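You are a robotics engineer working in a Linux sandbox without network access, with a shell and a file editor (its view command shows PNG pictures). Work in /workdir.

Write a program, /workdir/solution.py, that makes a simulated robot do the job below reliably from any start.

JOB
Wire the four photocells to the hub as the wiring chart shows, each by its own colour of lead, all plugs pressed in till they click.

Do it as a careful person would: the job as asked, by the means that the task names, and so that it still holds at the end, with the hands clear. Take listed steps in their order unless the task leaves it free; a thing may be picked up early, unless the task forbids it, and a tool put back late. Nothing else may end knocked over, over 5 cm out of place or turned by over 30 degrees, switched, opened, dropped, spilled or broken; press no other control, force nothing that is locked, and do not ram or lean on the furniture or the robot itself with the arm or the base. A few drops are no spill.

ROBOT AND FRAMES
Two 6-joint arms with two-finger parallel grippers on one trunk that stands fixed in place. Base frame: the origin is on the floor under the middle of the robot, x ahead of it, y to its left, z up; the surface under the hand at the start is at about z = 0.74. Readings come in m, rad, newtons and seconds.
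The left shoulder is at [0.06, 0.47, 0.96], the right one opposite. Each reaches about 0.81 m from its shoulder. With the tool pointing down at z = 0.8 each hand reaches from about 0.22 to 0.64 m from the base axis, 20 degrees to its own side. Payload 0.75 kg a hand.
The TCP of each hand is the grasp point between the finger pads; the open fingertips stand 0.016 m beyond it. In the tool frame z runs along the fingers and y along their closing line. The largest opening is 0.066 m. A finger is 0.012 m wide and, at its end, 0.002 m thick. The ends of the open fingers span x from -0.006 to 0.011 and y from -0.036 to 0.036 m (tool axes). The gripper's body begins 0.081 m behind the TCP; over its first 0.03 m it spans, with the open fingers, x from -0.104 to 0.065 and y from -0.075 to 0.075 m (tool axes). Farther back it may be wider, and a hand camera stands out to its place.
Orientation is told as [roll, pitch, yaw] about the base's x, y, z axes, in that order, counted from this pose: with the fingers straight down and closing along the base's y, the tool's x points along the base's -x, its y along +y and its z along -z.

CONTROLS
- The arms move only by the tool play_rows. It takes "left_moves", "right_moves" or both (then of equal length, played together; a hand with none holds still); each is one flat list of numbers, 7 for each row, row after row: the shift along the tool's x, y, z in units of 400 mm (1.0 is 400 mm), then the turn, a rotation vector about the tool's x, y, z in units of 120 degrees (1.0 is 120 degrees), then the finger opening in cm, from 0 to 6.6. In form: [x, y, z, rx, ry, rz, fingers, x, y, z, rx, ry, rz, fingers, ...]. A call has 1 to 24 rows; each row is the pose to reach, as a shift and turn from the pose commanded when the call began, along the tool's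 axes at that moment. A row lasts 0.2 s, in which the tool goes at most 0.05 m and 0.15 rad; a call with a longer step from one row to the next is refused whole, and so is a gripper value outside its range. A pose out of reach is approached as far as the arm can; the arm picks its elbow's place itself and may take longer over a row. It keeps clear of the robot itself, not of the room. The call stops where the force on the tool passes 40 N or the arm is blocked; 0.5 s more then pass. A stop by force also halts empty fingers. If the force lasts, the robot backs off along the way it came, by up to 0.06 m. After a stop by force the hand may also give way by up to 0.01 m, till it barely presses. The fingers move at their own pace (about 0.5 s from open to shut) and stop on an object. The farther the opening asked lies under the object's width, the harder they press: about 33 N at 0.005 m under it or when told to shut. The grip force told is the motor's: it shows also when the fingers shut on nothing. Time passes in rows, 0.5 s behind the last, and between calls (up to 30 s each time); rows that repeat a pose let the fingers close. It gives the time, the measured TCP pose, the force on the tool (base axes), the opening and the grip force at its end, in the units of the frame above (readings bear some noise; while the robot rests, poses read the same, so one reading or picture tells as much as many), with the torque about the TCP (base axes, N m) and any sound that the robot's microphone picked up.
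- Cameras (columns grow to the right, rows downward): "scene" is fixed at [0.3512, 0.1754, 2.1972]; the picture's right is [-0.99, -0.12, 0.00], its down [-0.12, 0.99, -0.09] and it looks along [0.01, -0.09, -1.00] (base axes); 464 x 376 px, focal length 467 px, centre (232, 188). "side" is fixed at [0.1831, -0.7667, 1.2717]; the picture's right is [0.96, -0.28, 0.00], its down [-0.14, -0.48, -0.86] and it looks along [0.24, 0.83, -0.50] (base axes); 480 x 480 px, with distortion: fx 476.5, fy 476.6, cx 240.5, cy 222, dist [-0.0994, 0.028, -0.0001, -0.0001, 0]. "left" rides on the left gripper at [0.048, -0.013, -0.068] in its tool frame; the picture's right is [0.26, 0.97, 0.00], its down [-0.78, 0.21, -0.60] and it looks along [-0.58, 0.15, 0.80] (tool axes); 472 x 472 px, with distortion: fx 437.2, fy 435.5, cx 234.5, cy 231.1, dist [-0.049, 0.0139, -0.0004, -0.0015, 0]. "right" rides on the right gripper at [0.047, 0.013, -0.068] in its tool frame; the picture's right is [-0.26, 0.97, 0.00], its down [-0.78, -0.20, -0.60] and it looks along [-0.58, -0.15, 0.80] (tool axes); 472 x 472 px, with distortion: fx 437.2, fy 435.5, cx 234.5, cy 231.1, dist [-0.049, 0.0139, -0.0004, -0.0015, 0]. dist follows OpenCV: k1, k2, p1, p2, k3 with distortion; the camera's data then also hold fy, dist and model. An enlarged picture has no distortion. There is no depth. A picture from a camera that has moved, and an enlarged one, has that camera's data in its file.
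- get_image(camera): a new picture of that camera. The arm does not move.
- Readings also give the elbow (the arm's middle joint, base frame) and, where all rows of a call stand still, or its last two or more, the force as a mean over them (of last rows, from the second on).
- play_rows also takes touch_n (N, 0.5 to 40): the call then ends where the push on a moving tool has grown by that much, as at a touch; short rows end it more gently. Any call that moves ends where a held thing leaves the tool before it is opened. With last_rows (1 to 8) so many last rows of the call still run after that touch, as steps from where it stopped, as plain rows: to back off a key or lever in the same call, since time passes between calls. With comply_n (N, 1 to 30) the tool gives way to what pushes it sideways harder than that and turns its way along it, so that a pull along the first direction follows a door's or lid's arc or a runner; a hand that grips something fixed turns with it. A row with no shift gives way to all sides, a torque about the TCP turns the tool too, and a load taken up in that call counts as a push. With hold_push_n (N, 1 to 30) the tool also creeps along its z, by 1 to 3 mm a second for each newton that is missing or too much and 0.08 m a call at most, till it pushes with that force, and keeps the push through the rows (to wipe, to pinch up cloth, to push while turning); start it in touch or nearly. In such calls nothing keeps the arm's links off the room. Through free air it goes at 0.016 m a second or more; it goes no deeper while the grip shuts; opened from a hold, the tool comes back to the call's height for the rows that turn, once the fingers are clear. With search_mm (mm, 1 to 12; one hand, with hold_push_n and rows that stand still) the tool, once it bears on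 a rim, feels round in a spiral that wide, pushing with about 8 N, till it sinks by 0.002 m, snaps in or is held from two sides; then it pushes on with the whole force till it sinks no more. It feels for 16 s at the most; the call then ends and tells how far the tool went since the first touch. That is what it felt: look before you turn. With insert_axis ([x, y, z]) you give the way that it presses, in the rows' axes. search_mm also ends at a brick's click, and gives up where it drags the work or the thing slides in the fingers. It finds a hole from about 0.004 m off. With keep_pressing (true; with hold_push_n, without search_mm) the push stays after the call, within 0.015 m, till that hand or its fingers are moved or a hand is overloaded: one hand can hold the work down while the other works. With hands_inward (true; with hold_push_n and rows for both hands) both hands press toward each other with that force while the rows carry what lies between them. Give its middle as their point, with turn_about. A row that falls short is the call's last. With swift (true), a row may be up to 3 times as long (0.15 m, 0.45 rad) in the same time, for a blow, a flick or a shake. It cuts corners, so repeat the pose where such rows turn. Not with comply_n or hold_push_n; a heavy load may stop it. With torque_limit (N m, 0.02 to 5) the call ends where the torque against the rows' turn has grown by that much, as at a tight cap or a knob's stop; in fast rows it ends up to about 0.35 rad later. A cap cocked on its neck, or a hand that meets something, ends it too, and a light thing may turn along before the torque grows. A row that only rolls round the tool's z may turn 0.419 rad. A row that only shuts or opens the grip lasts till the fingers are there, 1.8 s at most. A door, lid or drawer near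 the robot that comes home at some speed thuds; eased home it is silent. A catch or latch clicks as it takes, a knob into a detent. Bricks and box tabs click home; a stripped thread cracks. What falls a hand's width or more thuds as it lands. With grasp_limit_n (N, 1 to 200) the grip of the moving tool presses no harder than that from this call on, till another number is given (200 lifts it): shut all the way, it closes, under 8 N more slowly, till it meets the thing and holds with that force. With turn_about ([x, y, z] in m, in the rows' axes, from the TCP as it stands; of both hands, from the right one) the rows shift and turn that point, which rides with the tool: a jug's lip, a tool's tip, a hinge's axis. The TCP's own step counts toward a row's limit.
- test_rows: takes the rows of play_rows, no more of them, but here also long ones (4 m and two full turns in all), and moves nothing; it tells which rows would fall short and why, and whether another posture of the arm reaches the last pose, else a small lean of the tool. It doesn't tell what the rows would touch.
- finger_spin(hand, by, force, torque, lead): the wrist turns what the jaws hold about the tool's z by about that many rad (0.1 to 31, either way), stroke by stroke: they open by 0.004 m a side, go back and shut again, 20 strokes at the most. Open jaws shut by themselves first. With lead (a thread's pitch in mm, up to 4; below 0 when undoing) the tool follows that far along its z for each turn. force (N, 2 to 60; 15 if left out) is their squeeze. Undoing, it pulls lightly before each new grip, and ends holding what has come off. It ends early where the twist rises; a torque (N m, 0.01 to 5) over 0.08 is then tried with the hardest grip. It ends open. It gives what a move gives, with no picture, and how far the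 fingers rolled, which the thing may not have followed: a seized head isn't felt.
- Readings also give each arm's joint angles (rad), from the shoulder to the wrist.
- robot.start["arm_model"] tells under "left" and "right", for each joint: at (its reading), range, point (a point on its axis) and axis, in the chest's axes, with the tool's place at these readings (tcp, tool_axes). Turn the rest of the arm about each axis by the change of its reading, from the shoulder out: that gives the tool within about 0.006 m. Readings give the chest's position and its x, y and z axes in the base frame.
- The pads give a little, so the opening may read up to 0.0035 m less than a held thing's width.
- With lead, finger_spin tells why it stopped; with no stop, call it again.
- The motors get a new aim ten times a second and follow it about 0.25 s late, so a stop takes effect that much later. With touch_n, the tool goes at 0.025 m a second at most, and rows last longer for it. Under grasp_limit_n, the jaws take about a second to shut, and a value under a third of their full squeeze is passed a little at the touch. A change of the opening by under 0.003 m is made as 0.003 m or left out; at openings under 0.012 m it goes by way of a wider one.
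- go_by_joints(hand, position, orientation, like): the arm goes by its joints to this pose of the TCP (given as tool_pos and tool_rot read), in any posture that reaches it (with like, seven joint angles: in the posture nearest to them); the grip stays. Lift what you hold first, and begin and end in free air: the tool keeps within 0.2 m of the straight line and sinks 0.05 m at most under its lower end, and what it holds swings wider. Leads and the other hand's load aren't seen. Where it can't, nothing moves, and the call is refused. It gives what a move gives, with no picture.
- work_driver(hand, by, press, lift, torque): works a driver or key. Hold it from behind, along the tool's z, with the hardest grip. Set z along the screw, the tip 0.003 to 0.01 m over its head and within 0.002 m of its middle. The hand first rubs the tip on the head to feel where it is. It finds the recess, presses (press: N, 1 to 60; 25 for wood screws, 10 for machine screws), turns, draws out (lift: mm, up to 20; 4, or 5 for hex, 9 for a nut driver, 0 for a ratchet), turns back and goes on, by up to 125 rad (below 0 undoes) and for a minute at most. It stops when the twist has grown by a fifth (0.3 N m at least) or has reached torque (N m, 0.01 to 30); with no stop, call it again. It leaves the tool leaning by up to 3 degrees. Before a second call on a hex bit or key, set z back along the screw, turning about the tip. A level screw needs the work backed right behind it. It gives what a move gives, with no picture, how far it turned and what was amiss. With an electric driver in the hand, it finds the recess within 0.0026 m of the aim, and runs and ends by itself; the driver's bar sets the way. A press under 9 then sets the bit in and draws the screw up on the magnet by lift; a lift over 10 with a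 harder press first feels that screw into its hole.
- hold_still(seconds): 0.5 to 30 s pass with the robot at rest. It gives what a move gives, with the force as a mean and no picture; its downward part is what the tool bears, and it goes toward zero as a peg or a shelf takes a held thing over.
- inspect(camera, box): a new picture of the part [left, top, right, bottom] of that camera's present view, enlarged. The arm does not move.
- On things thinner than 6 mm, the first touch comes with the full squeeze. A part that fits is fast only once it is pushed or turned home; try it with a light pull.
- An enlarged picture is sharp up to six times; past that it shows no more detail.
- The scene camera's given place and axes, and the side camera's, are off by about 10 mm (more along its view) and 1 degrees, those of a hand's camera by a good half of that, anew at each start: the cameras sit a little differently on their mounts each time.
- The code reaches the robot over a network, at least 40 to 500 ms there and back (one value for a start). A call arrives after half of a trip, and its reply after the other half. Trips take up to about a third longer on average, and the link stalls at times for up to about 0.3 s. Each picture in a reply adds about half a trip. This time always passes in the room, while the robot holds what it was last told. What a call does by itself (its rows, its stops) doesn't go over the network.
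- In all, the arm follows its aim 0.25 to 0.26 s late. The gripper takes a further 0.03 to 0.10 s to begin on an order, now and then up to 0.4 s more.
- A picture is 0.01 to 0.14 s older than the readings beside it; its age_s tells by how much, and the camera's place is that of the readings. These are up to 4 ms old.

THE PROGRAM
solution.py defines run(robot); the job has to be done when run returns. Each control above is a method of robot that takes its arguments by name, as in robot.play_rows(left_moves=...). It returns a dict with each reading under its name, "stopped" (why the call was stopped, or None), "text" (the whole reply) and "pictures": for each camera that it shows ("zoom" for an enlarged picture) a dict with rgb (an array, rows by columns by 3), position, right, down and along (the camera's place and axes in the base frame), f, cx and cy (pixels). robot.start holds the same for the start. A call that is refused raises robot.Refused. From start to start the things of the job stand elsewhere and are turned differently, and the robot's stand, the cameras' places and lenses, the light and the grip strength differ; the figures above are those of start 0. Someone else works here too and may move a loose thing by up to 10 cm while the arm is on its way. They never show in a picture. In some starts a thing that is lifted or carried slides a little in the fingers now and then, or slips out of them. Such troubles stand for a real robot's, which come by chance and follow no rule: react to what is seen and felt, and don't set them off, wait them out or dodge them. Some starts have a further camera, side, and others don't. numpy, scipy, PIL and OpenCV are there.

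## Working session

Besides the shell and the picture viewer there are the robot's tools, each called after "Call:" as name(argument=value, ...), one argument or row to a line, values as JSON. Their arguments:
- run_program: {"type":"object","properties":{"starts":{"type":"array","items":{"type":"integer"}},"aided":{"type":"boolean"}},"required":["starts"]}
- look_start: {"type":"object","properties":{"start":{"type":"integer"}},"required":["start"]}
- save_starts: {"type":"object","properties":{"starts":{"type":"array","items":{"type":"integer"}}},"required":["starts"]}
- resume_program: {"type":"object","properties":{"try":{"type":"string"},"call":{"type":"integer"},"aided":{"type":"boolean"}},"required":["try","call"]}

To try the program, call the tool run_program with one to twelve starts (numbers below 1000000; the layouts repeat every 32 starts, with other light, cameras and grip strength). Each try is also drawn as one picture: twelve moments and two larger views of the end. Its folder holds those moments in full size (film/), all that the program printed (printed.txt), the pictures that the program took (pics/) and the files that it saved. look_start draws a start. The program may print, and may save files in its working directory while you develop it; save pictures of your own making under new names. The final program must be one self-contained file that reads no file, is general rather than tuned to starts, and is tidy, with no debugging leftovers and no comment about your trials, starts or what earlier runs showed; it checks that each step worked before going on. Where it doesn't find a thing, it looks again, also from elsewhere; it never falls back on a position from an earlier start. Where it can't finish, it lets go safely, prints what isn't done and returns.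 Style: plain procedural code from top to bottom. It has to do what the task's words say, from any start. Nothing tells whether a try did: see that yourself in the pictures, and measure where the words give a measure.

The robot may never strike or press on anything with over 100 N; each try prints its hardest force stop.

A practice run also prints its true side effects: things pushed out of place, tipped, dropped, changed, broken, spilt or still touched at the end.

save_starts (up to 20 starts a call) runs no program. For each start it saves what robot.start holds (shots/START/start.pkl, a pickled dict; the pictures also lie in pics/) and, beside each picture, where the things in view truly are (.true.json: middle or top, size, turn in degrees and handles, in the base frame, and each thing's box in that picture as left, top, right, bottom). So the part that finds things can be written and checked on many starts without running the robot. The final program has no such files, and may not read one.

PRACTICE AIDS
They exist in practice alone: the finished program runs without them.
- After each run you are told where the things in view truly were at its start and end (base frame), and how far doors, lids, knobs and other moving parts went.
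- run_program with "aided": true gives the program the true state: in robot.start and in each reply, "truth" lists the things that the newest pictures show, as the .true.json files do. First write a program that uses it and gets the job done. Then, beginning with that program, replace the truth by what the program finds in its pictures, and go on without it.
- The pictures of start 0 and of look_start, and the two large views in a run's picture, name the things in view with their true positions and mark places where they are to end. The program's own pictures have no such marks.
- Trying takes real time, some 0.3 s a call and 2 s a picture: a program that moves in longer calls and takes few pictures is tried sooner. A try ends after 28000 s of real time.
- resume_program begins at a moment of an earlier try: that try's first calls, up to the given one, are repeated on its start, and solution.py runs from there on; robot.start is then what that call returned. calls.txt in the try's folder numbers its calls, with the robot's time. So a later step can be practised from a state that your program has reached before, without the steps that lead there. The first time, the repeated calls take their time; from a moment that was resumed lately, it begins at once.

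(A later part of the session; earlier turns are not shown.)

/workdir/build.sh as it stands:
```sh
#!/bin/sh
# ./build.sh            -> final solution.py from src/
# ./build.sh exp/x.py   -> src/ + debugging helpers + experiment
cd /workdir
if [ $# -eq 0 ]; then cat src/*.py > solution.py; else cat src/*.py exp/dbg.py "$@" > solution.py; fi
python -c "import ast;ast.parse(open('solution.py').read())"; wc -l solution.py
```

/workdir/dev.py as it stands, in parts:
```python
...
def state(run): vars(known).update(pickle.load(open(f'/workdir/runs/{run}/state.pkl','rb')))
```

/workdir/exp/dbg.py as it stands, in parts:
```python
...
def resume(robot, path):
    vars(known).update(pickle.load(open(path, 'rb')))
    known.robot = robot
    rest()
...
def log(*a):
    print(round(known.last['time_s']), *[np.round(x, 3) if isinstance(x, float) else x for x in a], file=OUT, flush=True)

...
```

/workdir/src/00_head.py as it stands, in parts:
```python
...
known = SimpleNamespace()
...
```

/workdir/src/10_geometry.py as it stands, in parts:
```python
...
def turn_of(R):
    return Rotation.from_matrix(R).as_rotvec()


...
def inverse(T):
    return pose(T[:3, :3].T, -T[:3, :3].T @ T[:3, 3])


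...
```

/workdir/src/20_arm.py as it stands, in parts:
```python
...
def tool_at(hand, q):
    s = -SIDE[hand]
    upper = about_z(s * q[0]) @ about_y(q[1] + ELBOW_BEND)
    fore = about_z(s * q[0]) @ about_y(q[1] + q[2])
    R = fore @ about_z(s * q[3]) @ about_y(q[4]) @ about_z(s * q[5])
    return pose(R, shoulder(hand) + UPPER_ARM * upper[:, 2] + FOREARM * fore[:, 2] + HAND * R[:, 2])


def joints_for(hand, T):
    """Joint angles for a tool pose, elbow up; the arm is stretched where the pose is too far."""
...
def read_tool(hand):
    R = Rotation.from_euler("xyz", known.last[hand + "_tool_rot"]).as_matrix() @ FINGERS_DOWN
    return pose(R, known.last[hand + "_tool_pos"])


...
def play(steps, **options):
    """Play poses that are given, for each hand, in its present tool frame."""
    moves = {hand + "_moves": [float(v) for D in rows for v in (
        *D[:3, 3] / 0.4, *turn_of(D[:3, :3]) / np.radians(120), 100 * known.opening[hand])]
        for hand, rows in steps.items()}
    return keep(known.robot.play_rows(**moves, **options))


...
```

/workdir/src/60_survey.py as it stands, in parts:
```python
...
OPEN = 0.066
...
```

```bash
cd /workdir; sed -n 4,75p runs/014_start3/trace.txt | cut -c1-200; grep -h -A1 -E "pushed|searched" runs/014_start{0,2,9}/trace.txt | grep -v -e '^--' -e "     {" | cut -c1-200
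```

```text
61 blue [array([0.264, 0.298]), array([0.275, 0.345])]
61 ease [1, 1]
64 pick look [0.2746 0.3442 0.7477] [-0.9741  0.2261  0.    ] 1.0
66 pick look [0.2749 0.3442 0.7476] [-0.9739  0.2265 -0.012 ] 0.977
67 pick error [0.0009 0.0002 0.0003]
68 pick error [-0.0002  0.0004 -0.0002]
69 pick error [-0.001  -0.     -0.0008]
70 pick error [ 0.0001 -0.0001 -0.0001]
72 picked True
88 hanging [0.34   0.0456 0.9643] [ 0.2272 -0.0726 -0.9711] 0.77008444 1.0
91 hanging [0.3412 0.0468 0.9638] [ 0.2545 -0.0521 -0.9657] 0.9702082 0.977
93 hanging [0.3411 0.0468 0.9637] [ 0.2631 -0.0349 -0.9641] 1.0 0.932
96 taken True
96 plug in right port 6 5.0 1 [0.0071 0.     0.0118] [ 0.664  -0.      0.7477]
102 held [0.0071 0.     0.0118] [ 0.664  -0.      0.7477]
103 tip error [0.0016 0.0016 0.0125]
104 tip error [0.0009 0.0004 0.0072]
104 tip error [ 0.     -0.0012  0.0051]
107 tip error [0.0008 0.001  0.0026]
108 tip error [ 0.001  -0.0002 -0.0003] [-2.9, -1.1, 8.7] None
126 searched snap [-0.002, -0.0001, -0.0097] stopped in row 2 (right hand): it sank and bears again, or is held from two sides; the commanded pose is now the measured one
126 face error [-0.     -0.0002 -0.0009] [0.0071 0.     0.0118] [ 0.664  -0.      0.7477]
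134 plug in left PUSHER -15.0 0.874 [0.0042 0.     0.015 ] [ 0.8044 -0.      0.5942]
140 held [0.0042 0.     0.015 ] [ 0.8044 -0.      0.5942]
142 tip error [ 0.0001 -0.0014  0.011 ]
142 tip error [-0.0018  0.0001  0.0055]
143 tip error [0.0005 0.0006 0.0056]
144 tip error [0.0005 0.0001 0.0021]
145 tip error [ 0.0017 -0.0004  0.0006] [-1.0, 0.6, 7.5] None
162 searched None [-0.0013, 0.0008, -0.0047] None
162 face error [ 0.0008 -0.0001  0.0048] [0.0042 0.     0.015 ] [ 0.8044 -0.      0.5942]
172 yellow [array([ 0.426, -0.384]), array([ 0.41, -0.34])]
172 ease [np.float64(0.8126213866795171), np.float64(0.8313761011892121)]
178 pick look [ 0.4083 -0.3417  0.7467] [-0.9208 -0.3899  0.0103] 1.0
180 pick look [ 0.4076 -0.3415  0.7452] [-0.9201 -0.3918  0.0025] 0.957
182 pick error [ 0.0014 -0.0001  0.0024]
183 pick error [-0.0014 -0.0012 -0.0004]
184 pick error [-0.0009  0.0002  0.0003]
184 pick error [ 0.0002  0.0012 -0.0009]
187 picked True
203 hanging [ 0.3298 -0.0351  0.9604] [-0.0326  0.0238 -0.9992] 0.9840776 0.977
206 hanging [ 0.3309 -0.0353  0.9603] [-0.0407  0.0144 -0.9991] 0.9956748 0.932
208 hanging [ 0.3304 -0.0349  0.9604] [-0.0109 -0.0056 -0.9999] 0.9972056 0.932
212 taken True
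212 plug in left LANE 0.0 1 [0.0046 0.     0.0109] [ 0.8154 -0.      0.5789]
218 held [0.0046 0.     0.0109] [ 0.8154 -0.      0.5789]
219 tip error [0.0007 0.0004 0.0113]
220 tip error [0.0006 0.0004 0.0065]
220 tip error [-0.0006  0.0005  0.0052]
223 tip error [-0.0005  0.0003  0.0012]
224 tip error [ 0.0018  0.     -0.0001] [-6.7, 5.9, 6.8] None
235 searched snap [-0.0019, 0.0007, -0.0074] stopped in row 2 (left hand): it sank and bears again, or is held from two sides; the commanded pose is now the measured one
235 face error [ 0.0026 -0.0002  0.0018] [0.0046 0.     0.0109] [ 0.8154 -0.      0.5789]
243 plug in right port 5 -15.0 0.783 [ 0.0047 -0.      0.014 ] [ 0.8122 -0.      0.5834]
253 held [ 0.0047 -0.      0.014 ] [ 0.8122 -0.      0.5834]
254 tip error [0.001  0.0005 0.0136]
255 tip error [0.0002 0.0009 0.007 ]
256 tip error [ 0.     -0.0016  0.0022]
258 tip error [ 0.0002 -0.0009  0.0004]
259 tip error [-0.0001 -0.0005 -0.0005] [-2.5, -8.2, 4.4] None
263 searched snap [0.0, 0.0002, -0.0063] stopped in row 2 (right hand): it sank and bears again, or is held from two sides; the commanded pose is now the measured one
263 face error [ 0.0008 -0.0003 -0.0005] [ 0.0047 -0.      0.014 ] [ 0.8122 -0.      0.5834]
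274 green [array([0.409, 0.265]), array([0.387, 0.308])]
274 ease [np.float64(0.9855922774571281), 1]
278 pick look [0.3849 0.3068 0.7483] [-0.9024 -0.4307 -0.0105] 0.937
279 pick look [0.3847 0.3067 0.7475] [-0.903  -0.4294 -0.0168] 0.977
280 pick error [-0.0003  0.0007  0.0008]
281 pick error [-0.0006 -0.0004 -0.    ]
282 pick error [ 0.0008 -0.0008  0.0006]
283 pick error [-0.0003 -0.0003 -0.0008]
285 picked True
285 plug in left port 1 -10.0 1 [ 0.0039 -0.      0.0136] [ 0.7972 -0.      0.6037]
162 searched snap [-0.0026, -0.0003, -0.0095] stopped in row 2 (right hand): it sank and bears again, or is held from two sides; the commanded pose is now the measured one
162 face error [-0.0013  0.0014 -0.0002] [ 0.006  -0.      0.0107] [ 0.8026 -0.      0.5965]
205 searched snap [-0.0005, 0.0002, -0.0085] stopped in row 2 (left hand): it sank and bears again, or is held from two sides; the commanded pose is now the measured one
205 face error [0.0008 0.     0.0011] [0.0042 0.     0.0141] [0.8103 0.     0.5861]
297 searched snap [0.0, 0.0009, -0.0077] stopped in row 2 (left hand): it sank and bears again, or is held from two sides; the commanded pose is now the measured one
297 face error [ 0.0003 -0.0001  0.0017] [ 0.0035 -0.      0.0099] [0.8054 0.     0.5927]
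345 searched None [0.0011, 0.0004, -0.0042] None
345 face error [0.0029 0.0013 0.0052] [0.004  0.     0.0136] [0.8045 0.     0.594 ]
417 searched None [0.001, -0.0004, -0.0038] None
417 face error [ 0.0022 -0.001   0.0042] [ 0.0044 -0.      0.0153] [0.7952 0.     0.6064]
119 pushed None None [-9.2, -19.3, 21.0] [-8.6, -15.78, 18.9]
150 searched snap [-0.0016, 0.0003, -0.0071] stopped in row 2 (left hand): it sank and bears again, or is held from two sides; the commanded pose is now the measured one
150 face error [ 0.0013 -0.0004  0.0016] [0.0043 0.     0.0134] [ 0.8128 -0.      0.5826]
226 searched None [-0.0015, 0.0038, -0.0038] None
226 face error [-0.0013  0.002   0.0055] [0.0064 0.     0.0121] [0.811 0.    0.585]
255 searched snap [-0.0005, 0.0, -0.0071] stopped in row 2 (right hand): it sank and bears again, or is held from two sides; the commanded pose is now the measured one
255 face error [0.0004 0.0012 0.0001] [0.0045 0.     0.0129] [ 0.8059 -0.      0.592 ]
299 pushed None None [-9.2, 8.0, 21.7] [-8.56, 7.24, 21.46]
128 searched None [0.0019, -0.0012, -0.005] stopped in row 2 (right hand): it sank and bears again, or is held from two sides; the commanded pose is now the measured one
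128 face error [0.0022 0.0002 0.005 ] [ 0.0058 -0.      0.0109] [ 0.4712 -0.      0.882 ]
157 searched snap [-0.0002, 0.0001, -0.0083] stopped in row 2 (left hand): it sank and bears again, or is held from two sides; the commanded pose is now the measured one
157 face error [ 0.0021 -0.0005  0.0025] [0.0043 0.     0.0141] [0.7975 0.     0.6033]
233 searched snap [-0.0002, 0.0004, -0.0075] stopped in row 2 (left hand): it sank and bears again, or is held from two sides; the commanded pose is now the measured one
233 face error [ 0.0008 -0.0002  0.0014] [0.0057 0.     0.0126] [0.8116 0.     0.5843]
261 pushed snap None [-10.5, -16.1, 23.4] [-8.66, -11.83, 18.16]
304 pushed None None [-10.6, 15.9, 23.0] [-9.54, 13.79, 20.04]
351 pushed None None [1.5, -0.1, 3.9] [0.73, -0.6, 3.12]
409 searched None [-0.0005, -0.0012, -0.0051] None
409 face error [ 0.0002 -0.0013  0.0052] [ 0.0039 -0.      0.0131] [0.8027 0.     0.5964]
459 searched snap [-0.0021, -0.0013, -0.0086] stopped in row 2 (right hand): it sank and bears again, or is held from two sides; the commanded pose is now the measured one
459 face error [ 0.0006  0.0001 -0.0017] [ 0.0035 -0.      0.0135] [ 0.8151 -0.      0.5793]
```

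```bash
cd /workdir
awk '$2>160 && $2<165' runs/014_start3/calls.txt
cat > exp/e9.py <<'E'
def jac(h,q):
    T=tool_at(h,q);J=[]
    for e in np.eye(6):
        U=tool_at(h,q+1e-5*e);J.append(np.r_[U[:3,3]-T[:3,3],turn_of(U[:3,:3]@T[:3,:3].T)]/1e-5)
    return np.array(J).T
def run(robot):
    resume(robot,'/workdir/runs/014_start3/state.pkl'); h='left'; known.opening={'left':0,'right':OPEN}
    q0=joints_for(h,read_tool(h)); J=jac(h,q0); C=q0.copy(); out=[]
    def goto(c):
        nonlocal C
        r=play({h:[inverse(tool_at(h,C))@tool_at(h,c)]*2}); C=c.copy()
        out.append([C-q0,joints_for(h,read_tool(h))-q0,J.T@np.r_[r[h+'_ft_force'],r[h+'_wrist_torque']],np.r_[r[h+'_ft_force'],r[h+'_wrist_torque']]])
        if r['stopped'] or r.get('heard'): log(r['stopped'],r.get('heard'))
    goto(q0)
    for j in range(6):
        for a in (1,0,-1,0): goto(q0+a*np.eye(6)[j]*np.radians([1,1,1,2,2,2][j])*np.sign(-J[2,j]+1e-9)*(1 if a>0 else .6))
    np.save('k.npy',out)
E
./build.sh exp/e9.py
```

```text
112 162.3 s play_rows
113 162.3 s get_image
114 164.3 s play_rows
1052 solution.py
```

```bash
cd /workdir && ls && wc -l src/*.py exp/*.py
```

```text
build.sh
dev.py
exp
lg.py
mont.py
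mp.py
pics
runs
shots
solution.py
src
start0
tmp
   21 src/00_head.py
   66 src/10_geometry.py
  158 src/20_arm.py
  163 src/30_pictures.py
   36 src/40_fingers.py
   28 src/45_cameras.py
  103 src/50_rig.py
   93 src/55_plugs.py
   85 src/60_survey.py
  100 src/65_room.py
  128 src/70_steps.py
   54 exp/dbg.py
   32 exp/e1.py
   16 exp/e2.py
   21 exp/e3.py
    8 exp/e4.py
   29 exp/e5.py
   14 exp/e6.py
   34 exp/e7.py
   14 exp/e8.py
   17 exp/e9.py
   84 exp/lib0.py
 1304 total
```

```bash
cd /workdir && cat src/00_head.py src/10_geometry.py src/20_arm.py
```

```text
"""Wire the four photocells to the hub as the wiring chart shows."""

from types import SimpleNamespace

import cv2
import numpy as np
from scipy import ndimage
from scipy.optimize import least_squares
from scipy.spatial.transform import Rotation

UP = np.array([0.0, 0.0, 1.0])
FINGERS_DOWN = np.diag([-1.0, 1.0, -1.0])
TABLE_Z = 0.74
SIDE = {"left": 1, "right": -1}

# What is known of the robot and the bench; filled in as the job goes on.
known = SimpleNamespace()


class Trouble(Exception):
    """A step did not work."""


# ---------------------------------------------------------------- geometry

def unit(v):
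    v = np.asarray(v, float)
    return v / (np.linalg.norm(v, axis=-1, keepdims=True) + 1e-12)


def turn(vector):
    return Rotation.from_rotvec(vector).as_matrix()


def turn_of(R):
    return Rotation.from_matrix(R).as_rotvec()


def pose(R=np.eye(3), p=(0, 0, 0)):
    T = np.eye(4)
    T[:3, :3], T[:3, 3] = R, p
    return T


def inverse(T):
    return pose(T[:3, :3].T, -T[:3, :3].T @ T[:3, 3])


def apply(T, points):
    return np.asarray(points, float) @ T[:3, :3].T + T[:3, 3]


def shifted(T, by):
    return pose(T[:3, :3], T[:3, 3] + by)


def nudged(T, step):
    """T after a shift (step[:3]) and a turn (step[3:]) in its own axes."""
    return T @ pose(turn(step[3:]), step[:3])


def frame_along(z, p=(0, 0, 0)):
    """Some frame at p with the given z axis."""
    z = unit(z)
    x = unit(np.cross(np.eye(3)[np.argmin(np.abs(z))], z))
    return pose(np.column_stack([x, np.cross(z, x), z]), p)


def swing(a, b):
    """The smallest rotation that takes direction a to direction b."""
    axis = np.cross(unit(a), unit(b))
    return turn(unit(axis) * np.arctan2(np.linalg.norm(axis), unit(a) @ unit(b)))


def angle_between(a, b):
    return np.arccos(np.clip(unit(a) @ unit(b), -1, 1))


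def aim(heading, dip):
    """Tool axes: fingers toward heading, dipping below level, camera underneath."""
    z = np.array([np.cos(heading) * np.cos(dip), np.sin(heading) * np.cos(dip), -np.sin(dip)])
    y = np.array([-np.sin(heading), np.cos(heading), 0])
    return np.column_stack([np.cross(y, z), y, z])


def grid(*axes):
    return np.stack(np.meshgrid(*axes, indexing="ij"), -1).reshape(-1, len(axes))


# ---------------------------------------------------------------- the arms

UPPER_ARM, FOREARM, HAND, ELBOW_BEND = 0.30585, 0.30, 0.1997, 0.19595
JOINTS_LOW = np.array([-3.0, -1.75, 0.45, -2.85, 0.3, -2.85])
JOINTS_HIGH = np.array([3.0, 1.17, 3.0, 2.85, 2.1, 2.85])
DEAD_BAND = np.radians([0.25, 0.52, 0.38, 0.1, 0.05, 0.15])


def about_z(a):
    c, s = np.cos(a), np.sin(a)
    return np.array([[c, -s, 0], [s, c, 0], [0, 0, 1]])


def about_y(a):
    c, s = np.cos(a), np.sin(a)
    return np.array([[c, 0, s], [0, 1, 0], [-s, 0, c]])


def shoulder(hand):
    return np.array([0.06, 0.47 * SIDE[hand], 0.96])


def tool_at(hand, q):
    s = -SIDE[hand]
    upper = about_z(s * q[0]) @ about_y(q[1] + ELBOW_BEND)
    fore = about_z(s * q[0]) @ about_y(q[1] + q[2])
    R = fore @ about_z(s * q[3]) @ about_y(q[4]) @ about_z(s * q[5])
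    return pose(R, shoulder(hand) + UPPER_ARM * upper[:, 2] + FOREARM * fore[:, 2] + HAND * R[:, 2])


def joints_for(hand, T):
    """Joint angles for a tool pose, elbow up; the arm is stretched where the pose is too far."""
    s, wrist = -SIDE[hand], T[:3, 3] - HAND * T[:3, 2] - shoulder(hand)
    heading = np.arctan2(wrist[1], wrist[0])
    bend = np.arccos(np.clip((wrist @ wrist - UPPER_ARM ** 2 - FOREARM ** 2) / (2 * UPPER_ARM * FOREARM), -1, 1))
    lean = (np.arctan2(np.hypot(*wrist[:2]), wrist[2])
            - np.arctan2(FOREARM * np.sin(bend), UPPER_ARM + FOREARM * np.cos(bend)))
    M = (about_z(heading) @ about_y(lean + bend)).T @ T[:3, :3]
    return np.array([s * heading, lean - ELBOW_BEND, bend + ELBOW_BEND, s * np.arctan2(M[1, 2], M[0, 2]),
                     np.arccos(np.clip(M[2, 2], -1, 1)), s * np.arctan2(M[2, 1], -M[2, 0])])


def read_tool(hand):
    R = Rotation.from_euler("xyz", known.last[hand + "_tool_rot"]).as_matrix() @ FINGERS_DOWN
    return pose(R, known.last[hand + "_tool_pos"])


def read_joints(hand):
    return np.delete(np.array(known.last[hand + "_joint angles"], float), 2)


def corrected(hand, T, q, offsets):
    """The true pose of a tool that reads T at joint readings q."""
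    return tool_at(hand, q + offsets) @ inverse(tool_at(hand, q)) @ T


def tool(hand):
    return corrected(hand, read_tool(hand), read_joints(hand), known.offsets[hand])


def width(hand):
    return known.last[hand + "_width"]


def keep(reply):
    known.last = reply
    return reply


def rest(seconds=0.5):
    return keep(known.robot.hold_still(seconds=seconds))


def play(steps, **options):
    """Play poses that are given, for each hand, in its present tool frame."""
    moves = {hand + "_moves": [float(v) for D in rows for v in (
        *D[:3, 3] / 0.4, *turn_of(D[:3, :3]) / np.radians(120), 100 * known.opening[hand])]
        for hand, rows in steps.items()}
    return keep(known.robot.play_rows(**moves, **options))


def past_friction(hand, line):
    """Joint angles to ask for along a line: a joint that turns back must first cross its dead band."""
    start, wound, asked = known.wound[hand], known.wound[hand], [line[0]]
    for q, change in zip(line[1:], np.diff(line, axis=0)):
        wound = np.clip(wound + 4 * change, -DEAD_BAND, DEAD_BAND)
        asked.append(q + wound - start)
    known.wound[hand] = wound
    return asked


def longest_step(path):
    """The longest step of a path in metres, with turns counted by a lever of 0.3 m."""
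    return max(max(np.linalg.norm(B[:3, 3] - A[:3, 3]), np.linalg.norm(turn_of(A[:3, :3].T @ B[:3, :3])) * 0.3)
               for A, B in zip(path, path[1:]))


def joint_line(hand, first, last, count):
    """Joint angles on the way from first to last, with the TCP going straight and the wrist turning evenly."""
    ends = [tool_at(hand, q)[:3, 3] for q in (first, last)]
    line = np.linspace(first, last, count + 1)
    for q, goal in zip(line, np.linspace(*ends, count + 1)):
        for _ in range(4):
            at = tool_at(hand, q)[:3, 3]
            slopes = np.column_stack([(tool_at(hand, q + 1e-5 * e)[:3, 3] - at) / 1e-5 for e in np.eye(6)[:3]])
            q[:3] += np.linalg.solve(slopes.T @ slopes + 0.003 * np.eye(3), slopes.T @ (goal - at))
    return line


def glide(goals, step=0.036, **options):
    """Take one hand or both straight to true poses. Returns why they stopped short, if they did."""
    ends = {hand: (joints_for(hand, read_tool(hand)), joints_for(hand, T) - known.offsets[hand])
            for hand, T in goals.items()}
    count = 1
    while True:
        lines = {hand: joint_line(hand, *ends[hand], count) for hand in ends}
        longest = max(longest_step([tool_at(hand, q) for q in line]) for hand, line in lines.items())
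        if longest <= step:
            break
        count = int(count * longest / step) + 1
        if count > 300:
            raise Trouble("no way for the arm")
    paths = {hand: [tool_at(hand, q) for q in past_friction(hand, line)] for hand, line in lines.items()}
    for first in range(0, count, 24):
        stopped = play({hand: [inverse(path[first]) @ T for T in path[first + 1:first + 25]]
                        for hand, path in paths.items()}, **options)["stopped"]
        if stopped:
            return stopped
    return None


def move(hand, T, step=0.03, **options):
    return glide({hand: T}, step, **options)


def move_by(hand, shift, step=0.03, **options):
    return move(hand, shifted(tool(hand), shift), step, **options)


def settle(hand, T, within=0.0012, tries=4):
    """Correct the hand's place till it lies at T; the joints' friction holds it off."""
    for _ in range(tries):
        if np.linalg.norm(T[:3, 3] - tool(hand)[:3, 3]) < within:
            break
        move(hand, T)


def strain(hand, T):
    """How far a pose lies outside the joints' easy range (below 0: inside), in rad."""
    q = joints_for(hand, T)
    return np.max([JOINTS_LOW - q, q - JOINTS_HIGH])


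def set_fingers(hand, opening, **options):
    known.opening[hand] = opening
    return play({hand: [pose()]}, **options)
```

```bash
cd /workdir && cat src/30_pictures.py src/40_fingers.py src/45_cameras.py
```

```text
# ---------------------------------------------------------------- pictures

def as_view(picture, balance=1.0):
    """A picture as a white-balanced pinhole view."""
    rgb, f = picture["rgb"], picture["f"]
    centre = np.array([picture["cx"], picture["cy"]]) - 0.5
    if picture.get("dist") is not None:
        lens = np.array([[f, 0, centre[0]], [0, picture.get("fy", f), centre[1]], [0, 0, 1]])
        ideal = np.array([[f, 0, centre[0]], [0, f, centre[1]], [0, 0, 1]])
        maps = cv2.initUndistortRectifyMap(lens, np.array(picture["dist"], float), None, ideal,
                                           rgb.shape[1::-1], cv2.CV_32FC1)
        rgb = cv2.remap(rgb, *maps, cv2.INTER_CUBIC, borderMode=cv2.BORDER_REPLICATE)
    axes = np.column_stack([picture["right"], picture["down"], picture["along"]])
    return {"rgb": (rgb * balance).astype(np.float32), "f": f, "centre": centre,
            "pose": pose(turn(turn_of(axes)), picture["position"])}


def grey_balance(rgb):
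    """Channel gains that make the dull, mid-bright parts of a picture grey."""
    pixels = rgb.reshape(-1, 3)[::7] + 1.0
    top = pixels.max(1)
    dull = pixels[(top > 60) & (top < 245) & (pixels.min(1) > 0.62 * top)]
    if len(dull) < 100:
        return np.ones(3)
    return 1 / np.median(dull / dull.mean(1, keepdims=True), axis=0)


def project(view, points):
    local = apply(inverse(view["pose"]), points)
    return view["centre"] + view["f"] * local[..., :2] / np.maximum(local[..., 2:], 1e-3)


def rays(view, pixels):
    flat = (np.asarray(pixels, float) - view["centre"]) / view["f"]
    return unit(np.concatenate([flat, np.ones_like(flat[..., :1])], -1)) @ view["pose"][:3, :3].T


def on_level(view, pixels, z):
    eye, d = view["pose"][:3, 3], rays(view, pixels)
    return eye + d * (z - eye[2]) / np.minimum(d[..., 2:], -1e-3)


def in_view(view, pixels, margin=2):
    size = np.array(view["rgb"].shape[1::-1])
    inside = np.all((pixels >= margin) & (pixels <= size - 1 - margin), axis=-1)
    return inside & ~nearest(view["hidden"], pixels) if "hidden" in view else inside


def nearest(image, pixels):
    at = np.clip(pixels + 0.5, 0, np.array(image.shape[1::-1]) - 1).astype(int)
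    return image[at[..., 1], at[..., 0]]


def sample(image, pixels):
    """Bilinear values of a one-channel image at pixels (..., 2)."""
    return ndimage.map_coordinates(image, [pixels[..., 1], pixels[..., 0]], order=1, mode="nearest")


def channel(view, name):
    """How light, dark or strongly of one colour each pixel is."""
    if name not in view:
        r, g, b = cv2.split(cv2.GaussianBlur(view["rgb"], (0, 0), 0.8))
        view["light"] = (r + g + b) / 3
        view["dark"] = -view["light"]
        view["top"] = np.maximum(r, np.maximum(g, b))
        view["red"] = r - g - np.abs(g - b)
        view["green"] = g - np.maximum(r, b)
        view["blue"] = np.minimum(b - r, 2.5 * (b - g))
        view["yellow"] = np.minimum(r, g) - b - 0.5 * np.abs(r - g)
    return view[name]


def colour_mask(view, colour):
    return channel(view, colour) > 0.24 * (channel(view, "top") + 25)


# An outline is (points, tangents, channels): points on edges of a model, where
# the named channel is higher on the side to which tangent x line of sight points.

def segment(a, b, count, name):
    t = (np.arange(count)[:, None] + 0.5) / count
    a, b = np.asarray(a, float), np.asarray(b, float)
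    return a + t * (b - a), np.tile(unit(b - a), (count, 1)), np.full(count, name, "U6")


def arc(centre, radius, angles, name, sense=1):
    ring = np.column_stack([np.cos(angles), np.sin(angles), 0 * angles])
    return centre + radius * ring, sense * np.cross(UP, ring), np.full(len(angles), name, "U6")


def joined(parts):
    return tuple(np.concatenate(column) for column in zip(*parts))


def edge_pixels(view, T, points, tangents):
    """Pixels of outline points and the normals that point to the higher side."""
    pixels = project(view, apply(T, points))
    along = unit(project(view, apply(T, points + 1e-4 * tangents)) - pixels)
    return pixels, np.column_stack([along[:, 1], -along[:, 0]])


def find_edges(view, pixels, normals, names, reach):
    """Offset along each normal to the best rising edge within reach, and its strength."""
    steps = np.arange(-reach - 2, reach + 2.1, 0.5)
    lines = pixels[:, None] + steps[:, None] * normals[:, None]
    values = np.zeros(lines.shape[:2])
    for name in set(names):
        values[names == name] = sample(channel(view, name), lines[names == name])
    rise = ndimage.gaussian_filter1d(values, 2.0, axis=1, order=1, mode="nearest")[:, 3:-3] * 2
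    steps = steps[4:-4]
    before, middle, after = rise[:, :-2], rise[:, 1:-1], rise[:, 2:]
    peaks = np.where((middle >= before) & (middle > after), middle, 0)
    best = np.arange(len(pixels)), np.argmax(peaks * np.exp(-0.7 * (steps / reach) ** 2), axis=1)
    bend = np.minimum(before[best] - 2 * middle[best] + after[best], -1e-6)
    fine = np.clip(0.25 * (before[best] - after[best]) / bend, -0.5, 0.5)
    return steps[best[1]] + fine, peaks[best]


def fit_outline(view, outline_at, T, slack, reaches, prior=None):
    """Move the pose T till its outline lies on the picture's edges.

    slack is how far each of the six freedoms is expected to lie from prior.
    Returns the pose and the share of the outline in view that found its edge.
    """
    prior = T if prior is None else prior
    slack, share = np.asarray(slack, float), 0.0
    for reach in reaches:
        points, tangents, names = outline_at(T)
        pixels, normals = edge_pixels(view, T, points, tangents)
        seen = in_view(view, pixels, 3)
        if seen.sum() < 12:
            return T, 0.0
        points, pixels, normals, names = points[seen], pixels[seen], normals[seen], names[seen]
        offsets, strength = find_edges(view, pixels, normals, names, reach)
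        trust = np.clip((strength - 0.7) / 2.5, 0, 1)
        slopes = np.column_stack([
            ((project(view, apply(nudged(T, 1e-5 * e), points)) - pixels) * normals).sum(1) / 1e-5
            for e in np.eye(6)])
        away = inverse(prior) @ T
        away = np.r_[away[:3, 3], turn_of(away[:3, :3])]
        step = np.zeros(6)
        for scale in np.geomspace(reach, max(0.6, reach / 5), 6):
            weighted = slopes.T * trust / (1 + ((offsets - slopes @ step) / scale) ** 2) ** 2
            step = np.linalg.solve(weighted @ slopes + np.diag(slack ** -2.0),
                                   weighted @ offsets - away / slack ** 2)
        T = nudged(T, step)
        share = np.mean(trust * (np.abs(offsets - slopes @ step) < 1.5))
    return T, share


def best_shift(view, outline, T, shifts, gap, full=40):
    """Of the shifts of pose T, the one with most contrast across the outline, and that contrast."""
    points, tangents, names = outline
    _, normals = edge_pixels(view, T, points, tangents)
    pixels = project(view, apply(T, points) + shifts[:, None])
    score = np.zeros(len(shifts))
    for name in set(names):
        at, across, image = pixels[:, names == name], gap * normals[names == name], channel(view, name)
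        rise = nearest(image, at + across) - nearest(image, at - across)
        score += (np.tanh(rise / full) * in_view(view, at)).sum(1)
    return shifted(T, shifts[np.argmax(score)]), score.max() / len(points)


# ---------------------------------------------------------------- the fingers

def finger_outline(opening):
    """Edges of both fingertips in the tool frame, as the hand's camera sees them."""
    parts = []
    for s in (1, -1):
        near, far = np.array([0.008, s * opening / 2, 0.016]), np.array([-0.002, s * opening / 2, 0.016])
        outer = near + [0, s * 0.0016, 0]
        for a, b, count in [(outer + 0.03 * np.array([0.2, s * 0.446, -1]), outer, 12),
                            (near - [0.001, 0, 0], far + [0.001, 0, 0], 8),
                            (far, far + 0.035 * np.array([-0.351, s * 0.097, -1]), 12)]:
            parts.append(segment(*((a, b) if s > 0 else (b, a)), count, "dark"))
    return joined(parts)


def fit_mount(views, nominal, opening):
    """The camera's pose in the tool frame, from pictures of the open fingers, and the fit's share."""
    view = dict(f=views[0]["f"], centre=views[0]["centre"], pose=nominal,
                rgb=np.mean([v["rgb"] for v in views], axis=0))
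    outline, span = finger_outline(opening), np.arange(-0.018, 0.0181, 0.0015)
    T, _ = best_shift(view, outline, pose(), grid(span, span, span), 6)
    T, share = fit_outline(view, lambda _: outline, T, [0.02] * 3 + [0.012] * 3, (10, 6, 4, 3))
    return inverse(T) @ nominal, share


def hide_fingers(view, tool, opening):
    """Mark the pixels that the fingers cover."""
    hidden = np.zeros(view["rgb"].shape[:2], np.uint8)
    for s in (1, -1):
        corners = np.array([[0.008, 0, 0.016], [-0.002, 0, 0.016], [0.008, 0.0016, 0.016], [0.019, 0.003, -0.034],
                            [-0.0196, 0.0048, -0.034], [0.018, 0.024, -0.034], [-0.02, 0.06, -0.034]])
        pixels = project(view, apply(tool, (corners + [0, opening / 2, 0]) * [1, s, 1]))
        cv2.fillConvexPoly(hidden, cv2.convexHull(np.clip(pixels, -2e4, 2e4).astype(np.int32)), 1)
    view["hidden"] = cv2.dilate(hidden, np.ones((7, 7), np.uint8)) > 0


# ---------------------------------------------------------------- taking pictures

def take(camera, box=None):
    if box is None:
        return known.robot.get_image(camera=camera)["pictures"][camera]
    return known.robot.inspect(camera=camera, box=[int(round(b)) for b in box])["pictures"]["zoom"]


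def hand_view(hand):
    view = as_view(take(hand), known.balance[hand])
    view["pose"] = tool(hand) @ known.mount[hand]
    hide_fingers(view, tool(hand), width(hand))
    return view


def scene_view(around=None, span=None):
    """The scene camera's view; with around, enlarged so that it spans that many metres there."""
    box = None
    if around is not None:
        whole, size = known.scene, np.array(known.scene["rgb"].shape[1::-1])
        half = min(0.5 * span * whole["f"] / np.linalg.norm(around - whole["pose"][:3, 3]), size.min() / 2)
        middle = np.clip(project(whole, around), half, size - half)
        box = [*(middle - half), *(middle + half)]
    view = as_view(take("scene", box), known.balance["scene"])
    view["pose"] = known.scene_error @ view["pose"]
    return view
```

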